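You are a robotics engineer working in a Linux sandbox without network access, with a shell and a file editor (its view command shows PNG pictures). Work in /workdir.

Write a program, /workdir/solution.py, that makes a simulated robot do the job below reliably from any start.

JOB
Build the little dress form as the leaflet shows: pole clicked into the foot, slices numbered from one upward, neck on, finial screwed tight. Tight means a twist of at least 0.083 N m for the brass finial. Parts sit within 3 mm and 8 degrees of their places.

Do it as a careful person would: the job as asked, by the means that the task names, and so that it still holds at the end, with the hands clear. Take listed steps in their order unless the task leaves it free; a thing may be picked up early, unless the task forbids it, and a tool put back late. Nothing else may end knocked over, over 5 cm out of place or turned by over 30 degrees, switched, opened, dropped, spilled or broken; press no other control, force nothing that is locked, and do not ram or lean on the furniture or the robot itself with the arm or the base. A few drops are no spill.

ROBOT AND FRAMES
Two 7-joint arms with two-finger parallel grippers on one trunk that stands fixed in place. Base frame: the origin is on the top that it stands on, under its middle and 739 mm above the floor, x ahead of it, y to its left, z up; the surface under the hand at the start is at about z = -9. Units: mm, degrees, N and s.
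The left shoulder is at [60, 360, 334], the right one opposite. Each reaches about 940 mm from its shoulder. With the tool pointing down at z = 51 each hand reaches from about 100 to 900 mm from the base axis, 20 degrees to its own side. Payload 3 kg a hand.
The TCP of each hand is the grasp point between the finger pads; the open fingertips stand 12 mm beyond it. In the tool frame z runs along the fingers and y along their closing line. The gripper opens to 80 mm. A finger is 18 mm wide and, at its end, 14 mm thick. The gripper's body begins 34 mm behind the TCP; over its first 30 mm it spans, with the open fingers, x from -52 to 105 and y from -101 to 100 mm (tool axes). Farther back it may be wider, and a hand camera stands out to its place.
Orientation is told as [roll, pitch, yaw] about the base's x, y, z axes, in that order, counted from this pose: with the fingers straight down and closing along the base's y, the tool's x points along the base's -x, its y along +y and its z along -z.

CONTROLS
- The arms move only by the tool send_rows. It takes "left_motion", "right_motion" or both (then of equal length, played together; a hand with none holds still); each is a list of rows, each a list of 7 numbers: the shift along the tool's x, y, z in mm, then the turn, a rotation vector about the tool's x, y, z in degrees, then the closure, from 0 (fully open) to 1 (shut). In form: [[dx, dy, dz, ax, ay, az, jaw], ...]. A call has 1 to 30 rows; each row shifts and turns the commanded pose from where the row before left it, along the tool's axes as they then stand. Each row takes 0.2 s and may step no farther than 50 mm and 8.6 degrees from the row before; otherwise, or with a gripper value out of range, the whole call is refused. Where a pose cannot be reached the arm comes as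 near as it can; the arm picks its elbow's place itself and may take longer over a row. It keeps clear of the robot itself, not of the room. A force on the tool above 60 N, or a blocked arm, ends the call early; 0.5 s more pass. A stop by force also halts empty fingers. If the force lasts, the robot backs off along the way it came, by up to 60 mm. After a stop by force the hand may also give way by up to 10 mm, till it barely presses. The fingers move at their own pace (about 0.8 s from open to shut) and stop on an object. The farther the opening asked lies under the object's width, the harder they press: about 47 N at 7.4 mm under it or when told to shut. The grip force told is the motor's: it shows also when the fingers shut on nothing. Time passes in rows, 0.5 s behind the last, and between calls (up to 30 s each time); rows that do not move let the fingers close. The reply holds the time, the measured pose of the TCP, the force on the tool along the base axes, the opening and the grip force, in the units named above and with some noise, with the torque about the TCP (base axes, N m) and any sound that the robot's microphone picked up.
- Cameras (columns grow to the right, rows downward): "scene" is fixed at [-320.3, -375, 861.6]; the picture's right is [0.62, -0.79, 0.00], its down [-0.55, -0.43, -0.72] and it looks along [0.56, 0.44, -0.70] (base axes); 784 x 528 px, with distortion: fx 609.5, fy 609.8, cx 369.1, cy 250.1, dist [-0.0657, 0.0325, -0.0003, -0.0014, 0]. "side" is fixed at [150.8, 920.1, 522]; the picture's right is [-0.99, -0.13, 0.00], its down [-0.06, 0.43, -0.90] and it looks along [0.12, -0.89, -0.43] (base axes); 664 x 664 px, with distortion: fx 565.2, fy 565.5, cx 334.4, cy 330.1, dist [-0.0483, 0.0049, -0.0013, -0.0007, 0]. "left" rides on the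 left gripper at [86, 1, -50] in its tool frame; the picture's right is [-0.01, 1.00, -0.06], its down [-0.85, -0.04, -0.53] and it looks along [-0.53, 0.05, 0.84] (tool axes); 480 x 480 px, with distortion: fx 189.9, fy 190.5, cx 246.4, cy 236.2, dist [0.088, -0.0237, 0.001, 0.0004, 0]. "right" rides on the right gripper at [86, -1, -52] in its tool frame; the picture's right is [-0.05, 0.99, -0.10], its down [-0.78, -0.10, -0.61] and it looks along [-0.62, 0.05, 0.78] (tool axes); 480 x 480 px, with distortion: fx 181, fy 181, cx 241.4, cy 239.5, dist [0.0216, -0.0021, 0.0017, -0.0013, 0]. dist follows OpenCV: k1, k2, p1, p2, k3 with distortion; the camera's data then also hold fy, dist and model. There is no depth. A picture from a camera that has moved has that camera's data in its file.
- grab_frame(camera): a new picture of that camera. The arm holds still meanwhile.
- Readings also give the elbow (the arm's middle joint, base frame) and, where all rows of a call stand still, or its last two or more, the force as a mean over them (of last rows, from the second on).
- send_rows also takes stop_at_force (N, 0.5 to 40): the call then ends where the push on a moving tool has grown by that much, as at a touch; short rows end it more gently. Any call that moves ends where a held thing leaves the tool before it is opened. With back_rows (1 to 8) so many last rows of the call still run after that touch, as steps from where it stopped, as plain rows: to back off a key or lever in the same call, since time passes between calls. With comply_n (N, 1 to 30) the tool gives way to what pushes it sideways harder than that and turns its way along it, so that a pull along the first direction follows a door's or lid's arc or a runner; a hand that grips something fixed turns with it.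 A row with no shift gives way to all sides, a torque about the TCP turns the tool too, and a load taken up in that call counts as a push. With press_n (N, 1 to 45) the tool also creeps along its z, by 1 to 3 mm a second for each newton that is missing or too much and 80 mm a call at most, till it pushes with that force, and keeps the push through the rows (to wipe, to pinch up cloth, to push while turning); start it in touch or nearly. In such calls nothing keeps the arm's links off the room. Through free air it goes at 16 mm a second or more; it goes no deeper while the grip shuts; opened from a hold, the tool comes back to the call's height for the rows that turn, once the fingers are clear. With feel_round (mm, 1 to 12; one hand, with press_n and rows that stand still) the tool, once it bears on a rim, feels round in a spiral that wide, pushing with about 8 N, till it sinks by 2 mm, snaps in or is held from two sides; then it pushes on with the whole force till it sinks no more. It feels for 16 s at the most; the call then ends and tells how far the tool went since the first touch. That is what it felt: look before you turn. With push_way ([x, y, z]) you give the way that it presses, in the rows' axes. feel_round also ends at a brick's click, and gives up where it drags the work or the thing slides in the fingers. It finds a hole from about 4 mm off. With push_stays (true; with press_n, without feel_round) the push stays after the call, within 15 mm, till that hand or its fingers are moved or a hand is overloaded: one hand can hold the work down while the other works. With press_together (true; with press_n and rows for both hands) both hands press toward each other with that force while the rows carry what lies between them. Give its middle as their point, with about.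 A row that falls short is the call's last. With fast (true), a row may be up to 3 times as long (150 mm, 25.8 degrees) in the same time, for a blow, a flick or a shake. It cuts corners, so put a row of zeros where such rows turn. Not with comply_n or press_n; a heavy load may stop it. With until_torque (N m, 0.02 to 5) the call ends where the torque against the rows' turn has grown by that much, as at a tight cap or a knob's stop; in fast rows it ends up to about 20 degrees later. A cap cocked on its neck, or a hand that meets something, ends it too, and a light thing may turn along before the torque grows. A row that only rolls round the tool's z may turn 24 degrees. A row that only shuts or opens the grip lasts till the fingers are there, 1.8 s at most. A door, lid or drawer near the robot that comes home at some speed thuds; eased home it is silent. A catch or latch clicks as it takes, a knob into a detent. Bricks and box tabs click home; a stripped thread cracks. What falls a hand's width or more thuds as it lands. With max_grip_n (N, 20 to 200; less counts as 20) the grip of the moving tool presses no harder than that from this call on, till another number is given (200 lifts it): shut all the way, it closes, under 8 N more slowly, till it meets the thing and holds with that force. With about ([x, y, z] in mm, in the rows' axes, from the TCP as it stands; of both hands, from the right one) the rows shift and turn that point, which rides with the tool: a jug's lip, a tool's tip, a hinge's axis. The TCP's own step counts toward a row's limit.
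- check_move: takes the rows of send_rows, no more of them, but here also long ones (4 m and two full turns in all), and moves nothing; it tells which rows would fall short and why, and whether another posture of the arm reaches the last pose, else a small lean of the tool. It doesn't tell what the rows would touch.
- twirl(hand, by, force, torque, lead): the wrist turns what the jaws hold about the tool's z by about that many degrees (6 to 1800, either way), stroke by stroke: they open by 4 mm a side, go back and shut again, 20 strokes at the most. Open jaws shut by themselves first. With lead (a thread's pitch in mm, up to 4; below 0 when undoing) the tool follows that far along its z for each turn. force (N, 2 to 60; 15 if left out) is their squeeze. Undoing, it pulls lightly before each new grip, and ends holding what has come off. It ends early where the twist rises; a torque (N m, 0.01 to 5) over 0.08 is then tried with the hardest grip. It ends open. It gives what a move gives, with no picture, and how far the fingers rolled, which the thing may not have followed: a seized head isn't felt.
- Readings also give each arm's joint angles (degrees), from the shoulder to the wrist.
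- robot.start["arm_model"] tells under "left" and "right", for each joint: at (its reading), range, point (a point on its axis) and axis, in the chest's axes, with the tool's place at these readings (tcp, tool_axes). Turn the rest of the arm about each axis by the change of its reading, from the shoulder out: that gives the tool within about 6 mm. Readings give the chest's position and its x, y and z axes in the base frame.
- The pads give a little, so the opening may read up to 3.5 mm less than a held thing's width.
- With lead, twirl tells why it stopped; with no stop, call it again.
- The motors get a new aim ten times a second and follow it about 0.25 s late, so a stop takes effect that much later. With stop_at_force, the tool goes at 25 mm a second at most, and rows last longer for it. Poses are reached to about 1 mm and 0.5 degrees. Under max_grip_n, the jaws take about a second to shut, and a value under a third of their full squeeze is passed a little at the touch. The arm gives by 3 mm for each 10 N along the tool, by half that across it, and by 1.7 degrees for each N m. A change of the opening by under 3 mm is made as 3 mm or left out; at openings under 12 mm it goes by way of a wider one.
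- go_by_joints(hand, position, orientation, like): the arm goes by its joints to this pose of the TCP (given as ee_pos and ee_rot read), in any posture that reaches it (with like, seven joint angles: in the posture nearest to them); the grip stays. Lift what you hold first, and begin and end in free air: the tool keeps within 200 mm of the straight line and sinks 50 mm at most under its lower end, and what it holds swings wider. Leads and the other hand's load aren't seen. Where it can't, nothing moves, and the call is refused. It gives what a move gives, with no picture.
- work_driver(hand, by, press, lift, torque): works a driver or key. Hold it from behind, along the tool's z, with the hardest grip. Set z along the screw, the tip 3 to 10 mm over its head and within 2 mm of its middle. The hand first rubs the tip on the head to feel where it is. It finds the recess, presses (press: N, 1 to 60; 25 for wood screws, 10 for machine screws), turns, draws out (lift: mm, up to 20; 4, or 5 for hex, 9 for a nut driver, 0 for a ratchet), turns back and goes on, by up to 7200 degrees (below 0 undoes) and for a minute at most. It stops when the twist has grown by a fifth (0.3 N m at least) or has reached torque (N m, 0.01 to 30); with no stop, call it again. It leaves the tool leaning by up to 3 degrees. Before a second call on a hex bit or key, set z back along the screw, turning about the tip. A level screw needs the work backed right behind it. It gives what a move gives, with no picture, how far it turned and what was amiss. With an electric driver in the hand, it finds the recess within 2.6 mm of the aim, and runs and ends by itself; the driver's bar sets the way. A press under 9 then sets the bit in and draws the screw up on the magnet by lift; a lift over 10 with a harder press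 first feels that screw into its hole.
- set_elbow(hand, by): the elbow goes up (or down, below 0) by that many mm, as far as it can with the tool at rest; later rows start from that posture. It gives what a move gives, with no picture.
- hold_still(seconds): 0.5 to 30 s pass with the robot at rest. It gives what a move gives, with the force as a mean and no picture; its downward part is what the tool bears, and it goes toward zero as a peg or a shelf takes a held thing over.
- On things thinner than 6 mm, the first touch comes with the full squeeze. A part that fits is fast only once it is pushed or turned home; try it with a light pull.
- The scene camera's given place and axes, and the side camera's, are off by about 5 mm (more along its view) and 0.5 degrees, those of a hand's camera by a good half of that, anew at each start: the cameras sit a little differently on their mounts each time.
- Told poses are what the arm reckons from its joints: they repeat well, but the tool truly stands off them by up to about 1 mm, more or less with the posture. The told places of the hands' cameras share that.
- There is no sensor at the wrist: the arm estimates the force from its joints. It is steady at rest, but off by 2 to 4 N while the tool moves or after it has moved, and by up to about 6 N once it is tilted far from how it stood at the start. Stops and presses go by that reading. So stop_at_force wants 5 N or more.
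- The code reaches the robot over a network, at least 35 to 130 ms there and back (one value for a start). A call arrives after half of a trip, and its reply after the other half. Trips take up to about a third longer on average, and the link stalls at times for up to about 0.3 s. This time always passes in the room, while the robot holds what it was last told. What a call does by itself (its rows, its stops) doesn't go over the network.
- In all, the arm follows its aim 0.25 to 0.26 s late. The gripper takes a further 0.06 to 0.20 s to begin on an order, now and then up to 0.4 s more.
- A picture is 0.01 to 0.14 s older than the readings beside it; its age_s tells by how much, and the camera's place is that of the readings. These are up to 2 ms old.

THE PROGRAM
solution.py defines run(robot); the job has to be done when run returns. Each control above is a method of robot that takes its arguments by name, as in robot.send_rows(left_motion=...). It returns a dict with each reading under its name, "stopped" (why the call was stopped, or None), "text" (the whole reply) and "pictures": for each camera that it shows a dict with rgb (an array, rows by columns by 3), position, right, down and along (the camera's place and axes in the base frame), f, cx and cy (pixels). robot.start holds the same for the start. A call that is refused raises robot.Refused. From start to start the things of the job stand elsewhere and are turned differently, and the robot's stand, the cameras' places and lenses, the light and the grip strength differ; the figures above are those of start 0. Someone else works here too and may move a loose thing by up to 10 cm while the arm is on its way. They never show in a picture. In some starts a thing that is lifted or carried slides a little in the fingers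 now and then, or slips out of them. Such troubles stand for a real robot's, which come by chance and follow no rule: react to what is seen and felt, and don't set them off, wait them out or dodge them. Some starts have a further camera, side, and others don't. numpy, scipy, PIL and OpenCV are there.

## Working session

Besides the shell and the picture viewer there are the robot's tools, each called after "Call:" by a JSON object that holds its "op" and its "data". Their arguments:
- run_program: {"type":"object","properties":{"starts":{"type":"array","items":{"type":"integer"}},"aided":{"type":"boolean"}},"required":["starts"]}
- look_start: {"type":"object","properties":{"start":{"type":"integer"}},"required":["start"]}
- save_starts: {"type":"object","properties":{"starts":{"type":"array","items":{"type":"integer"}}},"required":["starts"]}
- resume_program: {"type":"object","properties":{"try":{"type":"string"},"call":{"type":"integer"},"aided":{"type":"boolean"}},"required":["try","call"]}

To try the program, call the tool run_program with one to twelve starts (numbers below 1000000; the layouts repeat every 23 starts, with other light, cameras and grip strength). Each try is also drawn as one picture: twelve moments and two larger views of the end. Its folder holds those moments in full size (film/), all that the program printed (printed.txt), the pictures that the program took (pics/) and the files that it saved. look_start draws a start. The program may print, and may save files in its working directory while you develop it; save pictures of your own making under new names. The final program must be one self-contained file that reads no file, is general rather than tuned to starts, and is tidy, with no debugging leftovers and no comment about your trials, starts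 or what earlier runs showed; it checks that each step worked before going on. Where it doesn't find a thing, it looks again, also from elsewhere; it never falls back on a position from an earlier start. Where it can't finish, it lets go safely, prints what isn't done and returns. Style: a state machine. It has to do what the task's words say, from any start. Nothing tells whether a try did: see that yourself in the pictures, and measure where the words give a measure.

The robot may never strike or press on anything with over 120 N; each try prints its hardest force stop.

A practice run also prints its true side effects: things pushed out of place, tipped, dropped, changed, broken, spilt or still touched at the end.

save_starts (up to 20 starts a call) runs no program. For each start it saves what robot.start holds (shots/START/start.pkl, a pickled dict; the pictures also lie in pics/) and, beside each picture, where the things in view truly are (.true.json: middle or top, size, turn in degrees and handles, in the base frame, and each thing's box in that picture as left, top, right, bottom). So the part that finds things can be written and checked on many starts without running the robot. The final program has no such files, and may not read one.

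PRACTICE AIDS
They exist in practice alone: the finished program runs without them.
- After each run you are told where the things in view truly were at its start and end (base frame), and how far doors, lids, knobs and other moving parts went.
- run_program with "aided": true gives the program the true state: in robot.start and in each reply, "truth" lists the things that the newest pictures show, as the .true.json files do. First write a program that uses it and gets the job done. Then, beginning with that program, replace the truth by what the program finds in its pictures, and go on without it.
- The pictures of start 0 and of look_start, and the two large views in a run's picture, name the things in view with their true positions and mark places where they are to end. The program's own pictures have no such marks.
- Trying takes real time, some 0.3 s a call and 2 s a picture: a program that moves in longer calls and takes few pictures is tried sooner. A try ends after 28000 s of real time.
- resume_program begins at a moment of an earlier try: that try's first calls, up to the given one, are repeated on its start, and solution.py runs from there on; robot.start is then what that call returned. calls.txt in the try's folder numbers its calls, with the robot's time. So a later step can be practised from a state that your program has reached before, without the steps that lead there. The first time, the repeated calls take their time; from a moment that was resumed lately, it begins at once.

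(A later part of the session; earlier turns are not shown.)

View /workdir/runs/100_start1180/film.png

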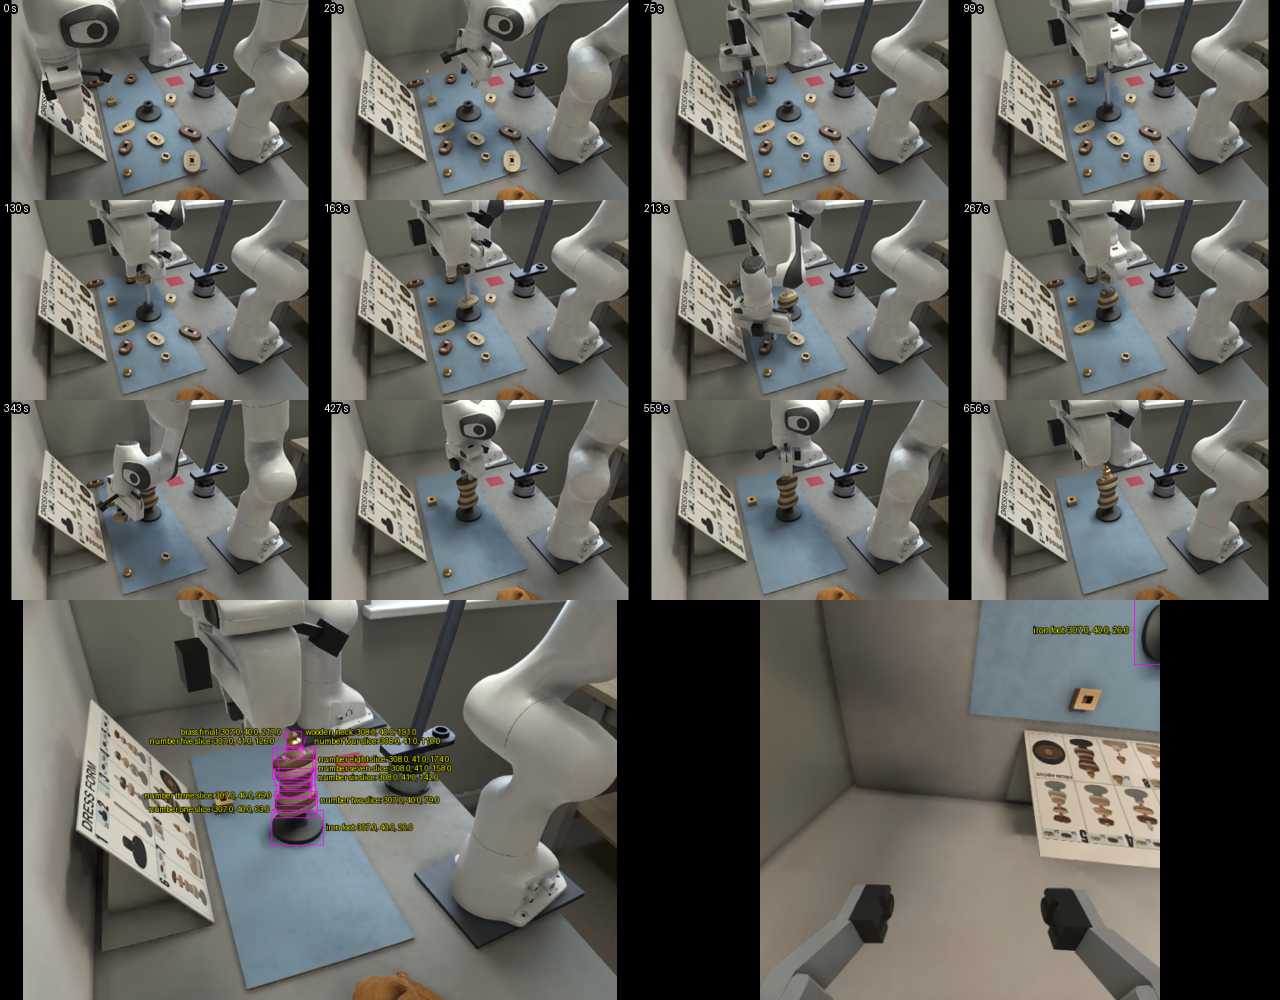

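Call:
{"op": "run_program", "data": {"starts": [1181,1182,1183,1184,1185,1186,1187,1188,1189,1190,1191,1192]}}

```text
start 1181: the program ran to its end; ended at 833 s after 479 calls; force stops 0; side effects: none; picture: runs/101_start1181/film.png
truly, at the start (base frame, mm): iron foot middle [319.0, -173.0, 30.0], turned 97.0 degrees; number one slice middle [301.0, -433.0, 11.0], turned -165.0 degrees; number two slice middle [269.0, -29.0, 11.0], turned -153.0 degrees; number three slice middle [138.0, -161.0, 5.0], turned 48.0 degrees; number four slice middle [501.0, 149.0, 9.0], turned -53.0 degrees; number five slice middle [437.0, -164.0, 11.0], turned 178.0 degrees; number six slice middle [341.0, -289.0, 11.0], turned -96.0 degrees; number seven slice middle [412.0, 4.0, 11.0], turned -170.0 degrees; number eight slice middle [457.0, -404.0, 11.0], turned 176.0 degrees; wooden neck middle [424.0, 162.0, 12.0], turned 83.0 degrees; flat pole middle [426.0, -254.0, 90.0], turned -92.0 degrees; brass finial middle [207.0, 158.0, 15.0], turned -2.0 degrees; leaflet middle [594.0, -145.0, 130.0], turned -93.0 degrees; blue work board middle [340.0, -150.0, 12.0], turned -92.0 degrees
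truly, at the end (base frame, mm): iron foot middle [319.0, -172.0, 30.0], turned 77.0 degrees; number one slice middle [319.0, -172.0, 64.0], turned -104.0 degrees; number two slice middle [319.0, -172.0, 79.0], turned 76.0 degrees; number three slice middle [320.0, -173.0, 94.0], turned 77.0 degrees; number four slice middle [319.0, -173.0, 109.0], turned -103.0 degrees; number five slice middle [320.0, -172.0, 123.0], turned -103.0 degrees; number six slice middle [320.0, -173.0, 138.0], turned -104.0 degrees; number seven slice middle [319.0, -172.0, 153.0], turned 80.0 degrees; number eight slice middle [319.0, -172.0, 168.0], turned -103.0 degrees; wooden neck middle [319.0, -172.0, 183.0], turned 77.0 degrees; flat pole middle [319.0, -172.0, 119.0], turned 77.0 degrees; brass finial middle [319.0, -172.0, 207.0], turned -141.0 degrees; leaflet middle [594.0, -145.0, 130.0], turned -93.0 degrees; orange t-shirt middle [324.0, 372.0, 28.0], its own corners (two of the hem, then the upper outer ends) [[336.0, 338.0, 4.0], [340.0, 365.0, -1.0], [410.0, 427.0, -1.0], [221.0, 347.0, -1.0]], the middle of its top edge [307.0, 416.0, 0.0], 21% lying open
LINE_UP: the left arm was stopped on its way: stopped (left hand): the held thing left the tool; the commanded pose is now the measured one
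FETCH: slice 4 is not where it was
The finial has taken a twist of at least 0.19 N m.
The dress form is built.

start 1182: the program ran to its end; ended at 670 s after 406 calls; force stops 0; side effects: none; picture: runs/101_start1182/film.png
truly, at the start (base frame, mm): iron foot middle [382.0, -170.0, 26.0], turned -92.0 degrees; number one slice middle [446.0, 27.0, 6.0], turned 91.0 degrees; number two slice middle [265.0, -166.0, 6.0], turned 117.0 degrees; number three slice middle [229.0, 67.0, 6.0], turned 104.0 degrees; number four slice middle [383.0, 218.0, 1.0], turned -24.0 degrees; number five slice middle [381.0, -287.0, 6.0], turned -14.0 degrees; number six slice middle [369.0, -36.0, 6.0], turned -115.0 degrees; number seven slice middle [406.0, -413.0, 6.0], turned -3.0 degrees; number eight slice middle [559.0, -432.0, 5.0], turned 19.0 degrees; wooden neck middle [453.0, 104.0, 7.0], turned 129.0 degrees; flat pole middle [476.0, -249.0, 86.0], turned -86.0 degrees; brass finial middle [281.0, 173.0, 11.0], turned -40.0 degrees; leaflet middle [636.0, -98.0, 126.0], turned -84.0 degrees; blue work board middle [375.0, -156.0, 8.0], turned -84.0 degrees
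truly, at the end (base frame, mm): iron foot middle [383.0, -168.0, 26.0], turned -93.0 degrees; number one slice middle [383.0, -168.0, 61.0], turned 87.0 degrees; number two slice middle [384.0, -168.0, 76.0], turned 87.0 degrees; number three slice middle [384.0, -168.0, 91.0], turned 88.0 degrees; number four slice middle [383.0, -168.0, 106.0], turned 88.0 degrees; number five slice middle [383.0, -168.0, 120.0], turned 87.0 degrees; number six slice middle [383.0, -168.0, 135.0], turned -94.0 degrees; number seven slice middle [383.0, -168.0, 150.0], turned -93.0 degrees; number eight slice middle [383.0, -168.0, 166.0], turned 88.0 degrees; wooden neck middle [383.0, -168.0, 182.0], turned -94.0 degrees; flat pole middle [383.0, -168.0, 116.0], turned 87.0 degrees; brass finial middle [383.0, -168.0, 206.0], turned -168.0 degrees
FETCH: slice 4 is not where it was
The finial has taken a twist of at least 0.25 N m.
The dress form is built.

start 1183: the program ran to its end; ended at 751 s after 468 calls; force stops 0; side effects: none; picture: runs/101_start1183/film.png
truly, at the start (base frame, mm): iron foot middle [330.0, -15.0, 27.0], turned -97.0 degrees; number one slice middle [223.0, -326.0, 6.0], turned 18.0 degrees; number two slice middle [200.0, 169.0, 5.0], turned 18.0 degrees; number three slice middle [356.0, -258.0, 7.0], turned -83.0 degrees; number four slice middle [357.0, 349.0, 4.0], turned -52.0 degrees; number five slice middle [430.0, 9.0, 7.0], turned 129.0 degrees; number six slice middle [176.0, -116.0, 7.0], turned -28.0 degrees; number seven slice middle [312.0, 131.0, 7.0], turned 65.0 degrees; number eight slice middle [304.0, -121.0, 7.0], turned -67.0 degrees; wooden neck middle [471.0, 291.0, 8.0], turned -26.0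 degrees; flat pole middle [390.0, -119.0, 87.0], turned -105.0 degrees; brass finial middle [245.0, 277.0, 13.0], turned -9.0 degrees; leaflet middle [587.0, -56.0, 126.0], turned -99.0 degrees; blue work board middle [321.0, 0.0, 8.0], turned -101.0 degrees
truly, at the end (base frame, mm): iron foot middle [330.0, -15.0, 27.0], turned -98.0 degrees; number one slice middle [330.0, -15.0, 61.0], turned 83.0 degrees; number two slice middle [330.0, -15.0, 77.0], turned -96.0 degrees; number three slice middle [330.0, -15.0, 92.0], turned 83.0 degrees; number four slice middle [330.0, -15.0, 107.0], turned 83.0 degrees; number five slice middle [330.0, -15.0, 122.0], turned 84.0 degrees; number six slice middle [330.0, -15.0, 137.0], turned -96.0 degrees; number seven slice middle [330.0, -15.0, 152.0], turned -97.0 degrees; number eight slice middle [330.0, -15.0, 167.0], turned -95.0 degrees; wooden neck middle [330.0, -15.0, 183.0], turned -94.0 degrees; flat pole middle [330.0, -15.0, 118.0], turned -96.0 degrees; brass finial middle [330.0, -15.0, 207.0], turned 6.0 degrees
SET_DOWN: the left arm was stopped on its way: stopped (left hand): the held thing left the tool; the commanded pose is now the measured one
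The finial has taken a twist of at least 0.31 N m.
The dress form is built.

start 1184: the program ran to its end; ended at 663 s after 411 calls; force stops 0; side effects: none; picture: runs/101_start1184/film.png
truly, at the start (base frame, mm): iron foot middle [343.0, -45.0, 27.0], turned -171.0 degrees; number one slice middle [334.0, 76.0, 6.0], turned 137.0 degrees; number two slice middle [204.0, 91.0, 6.0], turned -121.0 degrees; number three slice middle [196.0, -92.0, 4.0], turned -113.0 degrees; number four slice middle [396.0, 290.0, 6.0], turned -101.0 degrees; number five slice middle [450.0, -6.0, 6.0], turned -115.0 degrees; number six slice middle [383.0, -226.0, 6.0], turned 121.0 degrees; number seven slice middle [523.0, -337.0, 6.0], turned -112.0 degrees; number eight slice middle [276.0, -320.0, 6.0], turned 44.0 degrees; wooden neck middle [454.0, 175.0, 7.0], turned 111.0 degrees; flat pole middle [462.0, -162.0, 91.0], turned 95.0 degrees; brass finial middle [412.0, 183.0, 13.0], turned 108.0 degrees; leaflet middle [622.0, -43.0, 125.0], turned -84.0 degrees; blue work board middle [358.0, -62.0, 8.0], turned -85.0 degrees
truly, at the end (base frame, mm): iron foot middle [344.0, -45.0, 27.0], turned -172.0 degrees; number one slice middle [343.0, -45.0, 64.0], turned -172.0 degrees; number two slice middle [343.0, -45.0, 80.0], turned -172.0 degrees; number three slice middle [344.0, -45.0, 96.0], turned -172.0 degrees; number four slice middle [344.0, -45.0, 112.0], turned -172.0 degrees; number five slice middle [344.0, -45.0, 127.0], turned -172.0 degrees; number six slice middle [344.0, -45.0, 143.0], turned -172.0 degrees; number seven slice middle [344.0, -45.0, 159.0], turned 9.0 degrees; number eight slice middle [344.0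, -45.0, 175.0], turned 8.0 degrees; wooden neck middle [343.0, -45.0, 192.0], turned -171.0 degrees; flat pole middle [344.0, -45.0, 123.0], turned -172.0 degrees; brass finial middle [344.0, -45.0, 218.0], turned 65.0 degrees
The finial has taken a twist of at least 0.29 N m.
The dress form is built.

start 1185: the program ran to its end; ended at 625 s after 362 calls; force stops 0; side effects: none; picture: runs/101_start1185/film.png
truly, at the start (base frame, mm): iron foot middle [304.0, -76.0, 25.0], turned -106.0 degrees; number one slice middle [334.0, 72.0, 4.0], turned -162.0 degrees; number two slice middle [230.0, 216.0, 4.0], turned 135.0 degrees; number three slice middle [197.0, -84.0, 4.0], turned 46.0 degrees; number four slice middle [413.0, 166.0, 4.0], turned -101.0 degrees; number five slice middle [440.0, -33.0, 4.0], turned 28.0 degrees; number six slice middle [261.0, -222.0, 4.0], turned 152.0 degrees; number seven slice middle [204.0, -383.0, 4.0], turned -139.0 degrees; number eight slice middle [410.0, -393.0, 4.0], turned 133.0 degrees; wooden neck middle [364.0, 248.0, 5.0], turned 55.0 degrees; flat pole middle [400.0, -184.0, 87.0], turned 84.0 degrees; brass finial middle [195.0, 59.0, 11.0], turned 4.0 degrees; leaflet middle [590.0, -78.0, 123.0], turned -99.0 degrees; blue work board middle [320.0, -68.0, 6.0], turned -96.0 degrees
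truly, at the end (base frame, mm): iron foot middle [305.0, -75.0, 25.0], turned -121.0 degrees; number one slice middle [305.0, -74.0, 60.0], turned -121.0 degrees; number two slice middle [305.0, -75.0, 76.0], turned 59.0 degrees; number three slice middle [304.0, -75.0, 91.0], turned -122.0 degrees; number four slice middle [304.0, -75.0, 107.0], turned -121.0 degrees; number five slice middle [305.0, -75.0, 122.0], turned 59.0 degrees; number six slice middle [305.0, -74.0, 137.0], turned -120.0 degrees; number seven slice middle [304.0, -75.0, 153.0], turned -123.0 degrees; number eight slice middle [304.0, -75.0, 168.0], turned 58.0 degrees; wooden neck middle [305.0, -74.0, 185.0], turned 59.0 degrees; flat pole middle [305.0, -75.0, 118.0], turned 58.0 degrees; brass finial middle [305.0, -75.0, 210.0], turned -121.0 degrees
The finial has taken a twist of at least 0.12 N m.
The dress form is built.

start 1186: the program ran to its end; ended at 741 s after 466 calls; force stops 0; side effects: none; picture: runs/101_start1186/film.png
truly, at the start (base frame, mm): iron foot middle [289.0, 6.0, 32.0], turned -179.0 degrees; number one slice middle [377.0, -185.0, 11.0], turned -156.0 degrees; number two slice middle [370.0, 328.0, 11.0], turned 165.0 degrees; number three slice middle [162.0, -4.0, 11.0], turned 179.0 degrees; number four slice middle [447.0, 188.0, 11.0], turned -167.0 degrees; number five slice middle [226.0, 352.0, 11.0], turned 132.0 degrees; number six slice middle [165.0, -146.0, 11.0], turned -124.0 degrees; number seven slice middle [320.0, 178.0, 11.0], turned 100.0 degrees; number eight slice middle [401.0, -312.0, 11.0], turned 73.0 degrees; wooden neck middle [300.0, 277.0, 12.0], turned 12.0 degrees; flat pole middle [393.0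, -96.0, 96.0], turned 81.0 degrees; brass finial middle [463.0, 339.0, 18.0], turned -42.0 degrees; leaflet middle [592.0, 19.0, 130.0], turned -98.0 degrees; orange t-shirt middle [364.0, 547.0, 28.0], its own corners (two of the hem, then the upper outer ends) [[372.0, 512.0, 4.0], [380.0, 538.0, -2.0], [457.0, 591.0, -2.0], [260.0, 535.0, -2.0]], the middle of its top edge [353.0, 593.0, -1.0], 21% lying open; blue work board middle [316.0, 27.0, 13.0], turned -99.0 degrees
truly, at the end (base frame, mm): iron foot middle [290.0, 6.0, 32.0], turned 180.0 degrees; number one slice middle [290.0, 6.0, 69.0], turned 180.0 degrees; number two slice middle [290.0, 5.0, 85.0], turned -179.0 degrees; number three slice middle [290.0, 6.0, 101.0], turned 180.0 degrees; number four slice middle [290.0, 6.0, 117.0], turned 179.0 degrees; number five slice middle [290.0, 6.0, 132.0], turned 179.0 degrees; number six slice middle [290.0, 5.0, 148.0], turned 179.0 degrees; number seven slice middle [290.0, 5.0, 164.0], turned 0.0 degrees; number eight slice middle [290.0, 5.0, 180.0], turned 0.0 degrees; wooden neck middle [290.0, 6.0, 197.0], turned 2.0 degrees; flat pole middle [290.0, 6.0, 128.0], turned 180.0 degrees; brass finial middle [290.0, 6.0, 223.0], turned -176.0 degrees
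The finial has taken a twist of at least 0.18 N m.
The dress form is built.

start 1187: the program ran to its end; ended at 860 s after 504 calls; force stops 0; side effects: none; picture: runs/101_start1187/film.png
truly, at the start (base frame, mm): iron foot middle [357.0, 131.0, 33.0], turned -100.0 degrees; number one slice middle [368.0, 24.0, 13.0], turned -18.0 degrees; number two slice middle [242.0, 251.0, 13.0], turned -130.0 degrees; number three slice middle [227.0, 91.0, 13.0], turned 35.0 degrees; number four slice middle [493.0, 450.0, 13.0], turned -113.0 degrees; number five slice middle [453.0, 242.0, 13.0], turned -166.0 degrees; number six slice middle [297.0, -136.0, 13.0], turned -100.0 degrees; number seven slice middle [377.0, 252.0, 13.0], turned 83.0 degrees; number eight slice middle [461.0, -114.0, 13.0], turned 161.0 degrees; wooden neck middle [456.0, 376.0, 14.0], turned 29.0 degrees; flat pole middle [446.0, 19.0, 95.0], turned 87.0 degrees; brass finial middle [265.0, 409.0, 20.0], turned 8.0 degrees; leaflet middle [624.0, 117.0, 132.0], turned -93.0 degrees; orange t-shirt middle [351.0, 651.0, 30.0], its own corners (two of the hem, then the upper outer ends) [[363.0, 616.0, 6.0], [367.0, 643.0, 1.0], [438.0, 704.0, 1.0], [248.0, 628.0, 1.0]], the middle of its top edge [335.0, 695.0, 1.0], 21% lying open; blue work board middle [359.0, 129.0, 14.0], turned -93.0 degrees
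truly, at the end (base frame, mm): iron foot middle [358.0, 133.0, 33.0], turned -135.0 degrees; number one slice middle [358.0, 133.0, 69.0], turned 45.0 degrees; number two slice middle [358.0, 133.0, 84.0], turned -133.0 degrees; number three slice middle [358.0, 133.0, 99.0], turned 47.0 degrees; number four slice middle [358.0, 133.0, 114.0], turned -133.0 degrees; number five slice middle [358.0, 132.0, 130.0], turned 47.0 degrees; number six slice middle [358.0, 133.0, 145.0], turned -132.0 degrees; number seven slice middle [358.0, 133.0, 160.0], turned 49.0 degrees; number eight slice middle [358.0, 133.0, 176.0], turned 48.0 degrees; wooden neck middle [358.0, 133.0, 192.0], turned 48.0 degrees; flat pole middle [358.0, 133.0, 125.0], turned 46.0 degrees; brass finial middle [358.0, 133.0, 217.0], turned 175.0 degrees
FETCH: slice 5 is not where it was
FETCH: no clear way for the right arm
The finial has taken a twist of at least 0.15 N m.
The dress form is built.

start 1188: the program ran to its end; ended at 669 s after 397 calls; force stops 0; side effects: none; picture: runs/101_start1188/film.png
truly, at the start (base frame, mm): iron foot middle [354.0, -55.0, 24.0], turned -75.0 degrees; number one slice middle [356.0, -398.0, 2.0], turned -96.0 degrees; number two slice middle [368.0, 94.0, 4.0], turned 142.0 degrees; number three slice middle [252.0, 102.0, 4.0], turned -178.0 degrees; number four slice middle [325.0, 291.0, 4.0], turned 125.0 degrees; number five slice middle [474.0, -54.0, 4.0], turned 52.0 degrees; number six slice middle [248.0, -155.0, 4.0], turned 134.0 degrees; number seven slice middle [389.0, -157.0, 4.0], turned -1.0 degrees; number eight slice middle [496.0, -328.0, 4.0], turned -81.0 degrees; wooden neck middle [242.0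, 257.0, 5.0], turned 116.0 degrees; flat pole middle [466.0, -138.0, 86.0], turned 95.0 degrees; brass finial middle [440.0, 295.0, 11.0], turned -153.0 degrees; leaflet middle [630.0, -18.0, 123.0], turned -86.0 degrees; orange t-shirt middle [294.0, 478.0, 21.0], its own corners (two of the hem, then the upper outer ends) [[310.0, 445.0, -3.0], [311.0, 473.0, -8.0], [374.0, 542.0, -9.0], [195.0, 443.0, -8.0]], the middle of its top edge [272.0, 520.0, -8.0], 21% lying open; blue work board middle [366.0, -39.0, 5.0], turned -86.0 degrees
truly, at the end (base frame, mm): iron foot middle [354.0, -54.0, 24.0], turned -75.0 degrees; number one slice middle [354.0, -54.0, 60.0], turned 106.0 degrees; number two slice middle [354.0, -54.0, 75.0], turned 103.0 degrees; number three slice middle [355.0, -54.0, 91.0], turned 104.0 degrees; number four slice middle [354.0, -54.0, 106.0], turned 104.0 degrees; number five slice middle [354.0, -54.0, 121.0], turned -75.0 degrees; number six slice middle [354.0, -54.0, 137.0], turned 104.0 degrees; number seven slice middle [354.0, -54.0, 152.0], turned -76.0 degrees; number eight slice middle [354.0, -54.0, 168.0], turned 104.0 degrees; wooden neck middle [354.0, -54.0, 184.0], turned 105.0 degrees; flat pole middle [354.0, -54.0, 117.0], turned 104.0 degrees; brass finial middle [354.0, -54.0, 209.0], turned -4.0 degrees
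The finial has taken a twist of at least 0.37 N m.
The dress form is built.

start 1189: the program ran to its end; ended at 797 s after 481 calls; force stops 0; side effects: none; picture: runs/101_start1189/film.png
truly, at the start (base frame, mm): iron foot middle [319.0, -82.0, 26.0], turned -96.0 degrees; number one slice middle [409.0, -375.0, 7.0], turned -40.0 degrees; number two slice middle [263.0, 154.0, 7.0], turned -37.0 degrees; number three slice middle [438.0, -11.0, 7.0], turned 113.0 degrees; number four slice middle [228.0, 221.0, 7.0], turned 18.0 degrees; number five slice middle [436.0, 121.0, 7.0], turned -78.0 degrees; number six slice middle [207.0, -143.0, 7.0], turned 48.0 degrees; number seven slice middle [314.0, -207.0, 7.0], turned 106.0 degrees; number eight slice middle [291.0, -425.0, 5.0], turned 48.0 degrees; wooden neck middle [479.0, 163.0, 8.0], turned 50.0 degrees; flat pole middle [389.0, -196.0, 86.0], turned 82.0 degrees; brass finial middle [389.0, 266.0, 8.0], turned 177.0 degrees; leaflet middle [589.0, -78.0, 126.0], turned -96.0 degrees; blue work board middle [316.0, -83.0, 8.0], turned -98.0 degrees
truly, at the end (base frame, mm): iron foot middle [318.0, -82.0, 26.0], turned -105.0 degrees; number one slice middle [318.0, -82.0, 61.0], turned 75.0 degrees; number two slice middle [318.0, -81.0, 75.0], turned -106.0 degrees; number three slice middle [317.0, -82.0, 90.0], turned 74.0 degrees; number four slice middle [318.0, -82.0, 105.0], turned -107.0 degrees; number five slice middle [318.0, -82.0, 120.0], turned -107.0 degrees; number six slice middle [318.0, -82.0, 135.0], turned -107.0 degrees; number seven slice middle [318.0, -82.0, 150.0], turned -106.0 degrees; number eight slice middle [318.0, -82.0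, 164.0], turned -106.0 degrees; wooden neck middle [318.0, -82.0, 180.0], turned 74.0 degrees; flat pole middle [318.0, -82.0, 116.0], turned 74.0 degrees; brass finial middle [318.0, -82.0, 204.0], turned -77.0 degrees
FETCH: the hand was stopped on the way down to slice 3
FETCH: slice 3 did not come up
LINE_UP: the right arm was stopped on its way: stopped (right hand): the held thing left the tool; the commanded pose is now the measured one
FETCH: slice 8 did not come up
The finial has taken a twist of at least 0.16 N m.
The dress form is built.

start 1190: the program ran to its end; ended at 894 s after 534 calls; force stops 0; side effects: none; picture: runs/101_start1190/film.png
truly, at the start (base frame, mm): iron foot middle [326.0, -11.0, 26.0], turned -72.0 degrees; number one slice middle [274.0, 137.0, 6.0], turned 65.0 degrees; number two slice middle [222.0, 318.0, 4.0], turned -175.0 degrees; number three slice middle [202.0, -54.0, 6.0], turned 64.0 degrees; number four slice middle [194.0, 210.0, 6.0], turned -132.0 degrees; number five slice middle [424.0, -58.0, 6.0], turned -166.0 degrees; number six slice middle [260.0, -207.0, 6.0], turned 17.0 degrees; number seven slice middle [411.0, 153.0, 6.0], turned 33.0 degrees; number eight slice middle [401.0, -250.0, 6.0], turned 159.0 degrees; wooden neck middle [430.0, 284.0, 7.0], turned -71.0 degrees; flat pole middle [422.0, -119.0, 86.0], turned 92.0 degrees; brass finial middle [176.0, 135.0, 11.0], turned -49.0 degrees; leaflet middle [593.0, -18.0, 125.0], turned -88.0 degrees; blue work board middle [328.0, -19.0, 7.0], turned -88.0 degrees
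truly, at the end (base frame, mm): iron foot middle [326.0, -13.0, 26.0], turned -77.0 degrees; number one slice middle [326.0, -13.0, 61.0], turned -74.0 degrees; number two slice middle [326.0, -13.0, 76.0], turned 100.0 degrees; number three slice middle [326.0, -13.0, 91.0], turned -75.0 degrees; number four slice middle [326.0, -13.0, 106.0], turned 102.0 degrees; number five slice middle [326.0, -13.0, 121.0], turned -77.0 degrees; number six slice middle [326.0, -13.0, 136.0], turned 102.0 degrees; number seven slice middle [326.0, -13.0, 151.0], turned -78.0 degrees; number eight slice middle [326.0, -13.0, 166.0], turned 102.0 degrees; wooden neck middle [326.0, -13.0, 182.0], turned -78.0 degrees; flat pole middle [326.0, -13.0, 117.0], turned 102.0 degrees; brass finial middle [326.0, -13.0, 207.0], turned 33.0 degrees
FETCH: slice 7 did not come up
REGRIP: the fingers missed the finial
The finial has taken a twist of at least 0.34 N m.
The dress form is built.

start 1191: the program ran to its end; ended at 724 s after 433 calls; force stops 0; side effects: none; picture: runs/101_start1191/film.png
truly, at the start (base frame, mm): iron foot middle [331.0, 14.0, 31.0], turned -114.0 degrees; number one slice middle [284.0, -158.0, 10.0], turned -104.0 degrees; number two slice middle [257.0, 183.0, 10.0], turned 86.0 degrees; number three slice middle [104.0, -51.0, 4.0], turned -142.0 degrees; number four slice middle [507.0, 298.0, 10.0], turned 65.0 degrees; number five slice middle [432.0, -34.0, 10.0], turned 3.0 degrees; number six slice middle [439.0, 70.0, 10.0], turned 109.0 degrees; number seven slice middle [203.0, -320.0, 10.0], turned -89.0 degrees; number eight slice middle [371.0, -257.0, 10.0], turned -55.0 degrees; wooden neck middle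 [390.0, 321.0, 11.0], turned 98.0 degrees; flat pole middle [397.0, -125.0, 94.0], turned 76.0 degrees; brass finial middle [306.0, 331.0, 17.0], turned 9.0 degrees; leaflet middle [595.0, -76.0, 129.0], turned -105.0 degrees; blue work board middle [332.0, 3.0, 11.0], turned -104.0 degrees; orange t-shirt middle [426.0, 516.0, 27.0], its own corners (two of the hem, then the upper outer ends) [[430.0, 480.0, 3.0], [440.0, 505.0, -3.0], [522.0, 552.0, -3.0], [320.0, 513.0, -3.0]], the middle of its top edge [418.0, 563.0, -2.0], 21% lying open
truly, at the end (base frame, mm): iron foot middle [331.0, 15.0, 31.0], turned -115.0 degrees; number one slice middle [331.0, 15.0, 67.0], turned 65.0 degrees; number two slice middle [331.0, 14.0, 83.0], turned 65.0 degrees; number three slice middle [332.0, 14.0, 99.0], turned -115.0 degrees; number four slice middle [332.0, 15.0, 114.0], turned 65.0 degrees; number five slice middle [331.0, 15.0, 130.0], turned 65.0 degrees; number six slice middle [331.0, 15.0, 146.0], turned 65.0 degrees; number seven slice middle [331.0, 15.0, 161.0], turned -114.0 degrees; number eight slice middle [332.0, 14.0, 177.0], turned 66.0 degrees; wooden neck middle [332.0, 14.0, 194.0], turned -114.0 degrees; flat pole middle [331.0, 15.0, 126.0], turned 66.0 degrees; brass finial middle [331.0, 15.0, 219.0], turned -25.0 degrees
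The finial has taken a twist of at least 0.20 N m.
The dress form is built.

start 1192: the program ran to its end; ended at 726 s after 421 calls; force stops 0; side effects: none; picture: runs/101_start1192/film.png
truly, at the start (base frame, mm): iron foot middle [298.0, -140.0, 31.0], turned -113.0 degrees; number one slice middle [431.0, -440.0, 10.0], turned -10.0 degrees; number two slice middle [358.0, 3.0, 10.0], turned 115.0 degrees; number three slice middle [137.0, -158.0, 5.0], turned 89.0 degrees; number four slice middle [450.0, -61.0, 10.0], turned 11.0 degrees; number five slice middle [220.0, 98.0, 10.0], turned -72.0 degrees; number six slice middle [207.0, -40.0, 10.0], turned -25.0 degrees; number seven slice middle [356.0, -344.0, 10.0], turned 76.0 degrees; number eight slice middle [272.0, -494.0, 10.0], turned 177.0 degrees; wooden neck middle [259.0, 140.0, 11.0], turned 29.0 degrees; flat pole middle [415.0, -270.0, 94.0], turned 86.0 degrees; brass finial middle [386.0, 181.0, 17.0], turned 45.0 degrees; leaflet middle [594.0, -174.0, 129.0], turned -94.0 degrees; blue work board middle [330.0, -155.0, 12.0], turned -94.0 degrees; orange t-shirt middle [335.0, 367.0, 27.0], its own corners (two of the hem, then the upper outer ends) [[346.0, 332.0, 3.0], [351.0, 358.0, -2.0], [424.0, 418.0, -2.0], [232.0, 346.0, -2.0]], the middle of its top edge [320.0, 412.0, -2.0], 21% lying open
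truly, at the end (base frame, mm): iron foot middle [299.0, -140.0, 31.0], turned -114.0 degrees; number one slice middle [299.0, -140.0, 68.0], turned 66.0 degrees; number two slice middle [298.0, -141.0, 83.0], turned 67.0 degrees; number three slice middle [299.0, -140.0, 99.0], turned 67.0 degrees; number four slice middle [299.0, -140.0, 115.0], turned -113.0 degrees; number five slice middle [299.0, -140.0, 130.0], turned 68.0 degrees; number six slice middle [299.0, -140.0, 146.0], turned -114.0 degrees; number seven slice middle [298.0, -141.0, 162.0], turned 67.0 degrees; number eight slice middle [299.0, -140.0, 177.0], turned 67.0 degrees; wooden neck middle [299.0, -140.0, 194.0], turned 68.0 degrees; flat pole middle [299.0, -140.0, 126.0], turned 67.0 degrees; brass finial middle [299.0, -140.0, 220.0], turned 34.0 degrees; leaflet middle [594.0, -174.0, 129.0], turned -94.0 degrees; orange t-shirt middle [335.0, 367.0, 27.0], its own corners (two of the hem, then the upper outer ends) [[346.0, 332.0, 3.0], [351.0, 358.0, -2.0], [424.0, 418.0, -2.0], [232.0, 346.0, -2.0]], the middle of its top edge [320.0, 412.0, -2.0], 21% lying open
The finial has taken a twist of at least 0.27 N m.
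The dress form is built.
```

```bash
cd /workdir && md5sum solution.py dev/keep/final_w15b.py && grep -n -i -E "truth|pickle|imwrite|debug|trial|earlier run|start [0-9]|TODO" solution.py; grep -n -E "^(import|from) " solution.py; python3 -m pyflakes solution.py 2>&1 | head -3; sed -n 1,30p solution.py; for s in 1181 1183 1189; do echo "== $s"; grep -n -i -E "left the tool" runs/101_start$s/calls.txt | cut -c1-260; done; head -c 600 runs/101_start1189/calls.txt
```

```text
d53025a5fccd0205bb80302e3bdc23ba  solution.py
d53025a5fccd0205bb80302e3bdc23ba  dev/keep/final_w15b.py
1306:            todo = np.flatnonzero(merit < self.MARGIN + 4 - cost)
1307:            if not len(todo):
1309:            steps = [self.chain.solve(paths[todo, 0], swivel)]
1310:            for goals in paths[todo, 1:].swapaxes(0, 1):
1317:                todo, q, spare = todo[good], q[good], spare[good]
1318:                gaps = self.clearance(q.reshape(-1, 7), **options).reshape(len(todo), -1).min(1)
1320:                better = worth > merit[todo]
1321:                merit[todo[better]] = worth[better]
1322:                for store, values in zip(best, (q, gaps, np.full(len(todo), cost))):
1323:                    store[todo[better]] = values[better]
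2:from enum import Enum, auto
3:from functools import cache, cached_property
4:from itertools import islice, product
5:from typing import NamedTuple
7:import cv2
8:import numpy as np
9:from numpy.linalg import inv, norm
10:from scipy.optimize import linear_sum_assignment
11:from scipy.sparse.csgraph import dijkstra
12:from scipy.spatial import ConvexHull
13:from scipy.spatial.distance import cdist
14:from scipy.spatial.transform import Rotation
python3.13: No module named pyflakes
"""Builds the little dress form: foot, pole, eight slices, neck and finial."""
from enum import Enum, auto
from functools import cache, cached_property
from itertools import islice, product
from typing import NamedTuple

import cv2
import numpy as np
from numpy.linalg import inv, norm
from scipy.optimize import linear_sum_assignment
from scipy.sparse.csgraph import dijkstra
from scipy.spatial import ConvexHull
from scipy.spatial.distance import cdist
from scipy.spatial.transform import Rotation


# ---------------------------------------------------------------- geometry

UP = np.array([0.0, 0.0, 1.0])


def pose(position=(0, 0, 0), angles=(0, 0, 0)):
    """A 4 x 4 pose from a position and roll, pitch and yaw in degrees."""
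    T = np.eye(4)
    T[:3, :3] = Rotation.from_euler("xyz", angles, degrees=True).as_matrix()
    T[:3, 3] = position
    return T


def nudge(step):
== 1181
== 1183
== 1189
1 1.0 s send_rows
2 2.8 s send_rows
3 4.0 s go_by_joints
4 5.4 s go_by_joints
5 6.6 s send_rows
6 8.6 s go_by_joints
7 8.7 s grab_frame
8 10.5 s go_by_joints
9 10.6 s grab_frame
10 14.7 s go_by_joints
11 14.7 s grab_frame
12 17.4 s go_by_joints
13 17.4 s grab_frame
14 20.6 s go_by_joints
15 20.6 s grab_frame
16 24.4 s go_by_joints
17 25.6 s send_rows
18 27.8 s go_by_joints
19 27.9 s grab_frame
20 30.1 s go_by_joints
21 30.1 s grab_frame
22 34.4 s go_by_joints
23 34.5 s grab_frame
24 37.4 s go_by_joints
25 37.4 s grab_frame
26 41.3 s go_by_joints
27 41.4 s grab_frame
28 63.3 s send_rows
29 66.5
```

View /workdir/runs/101_start1189/film.png

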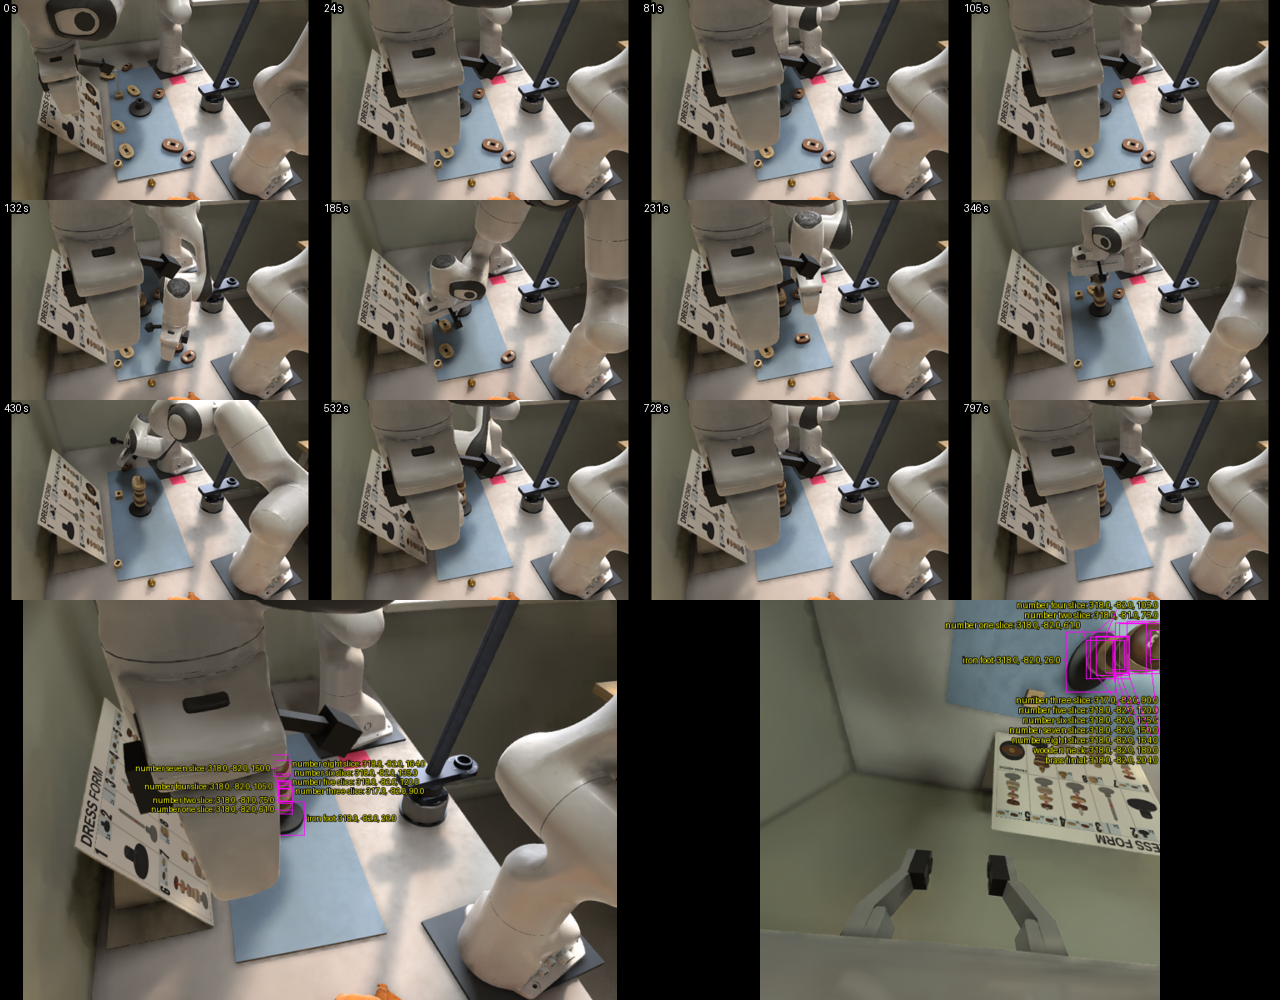

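View /workdir/runs/101_start1187/film.png

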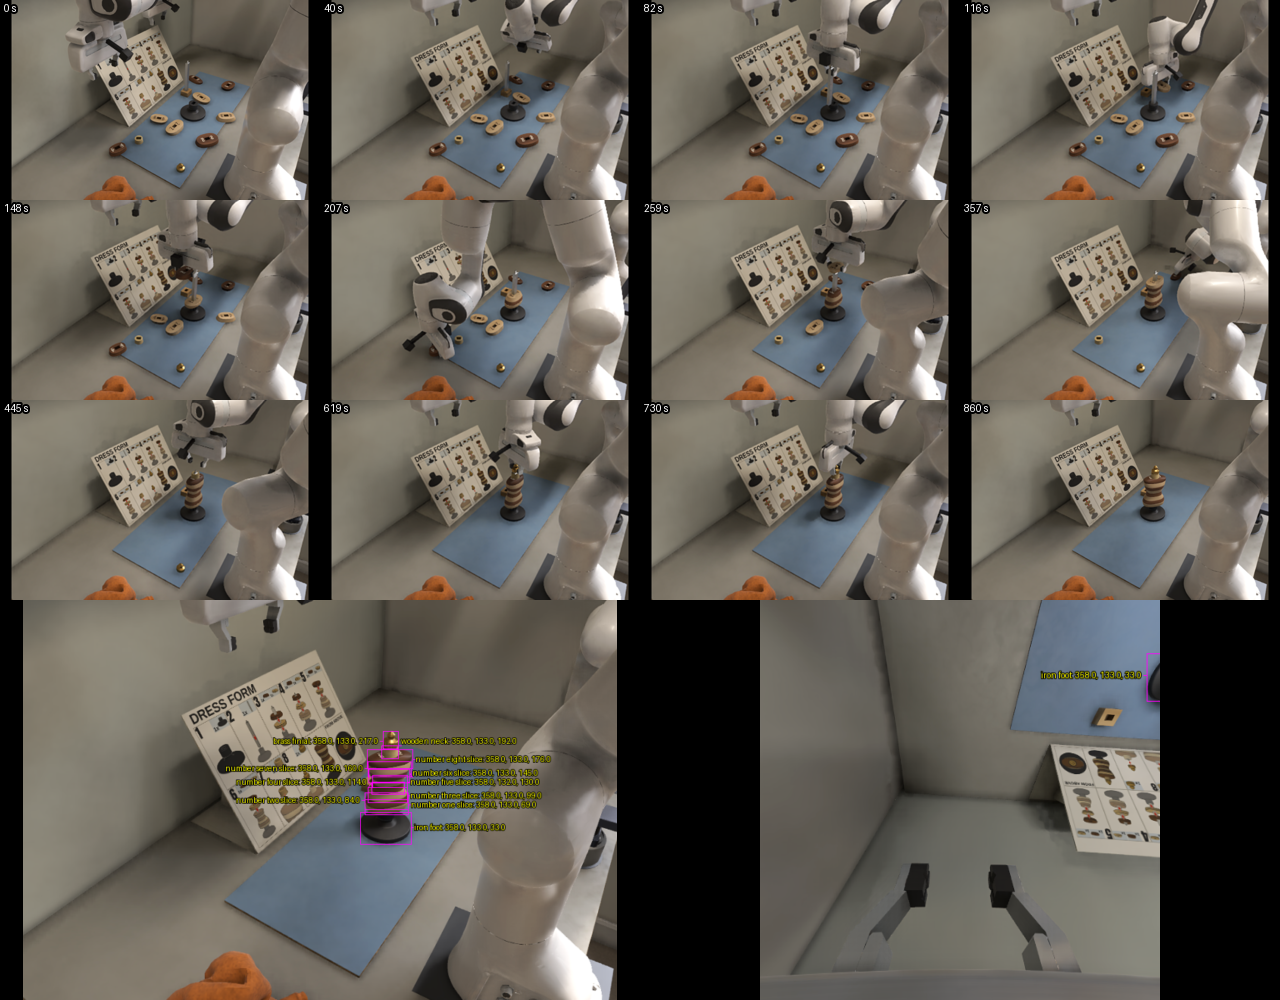

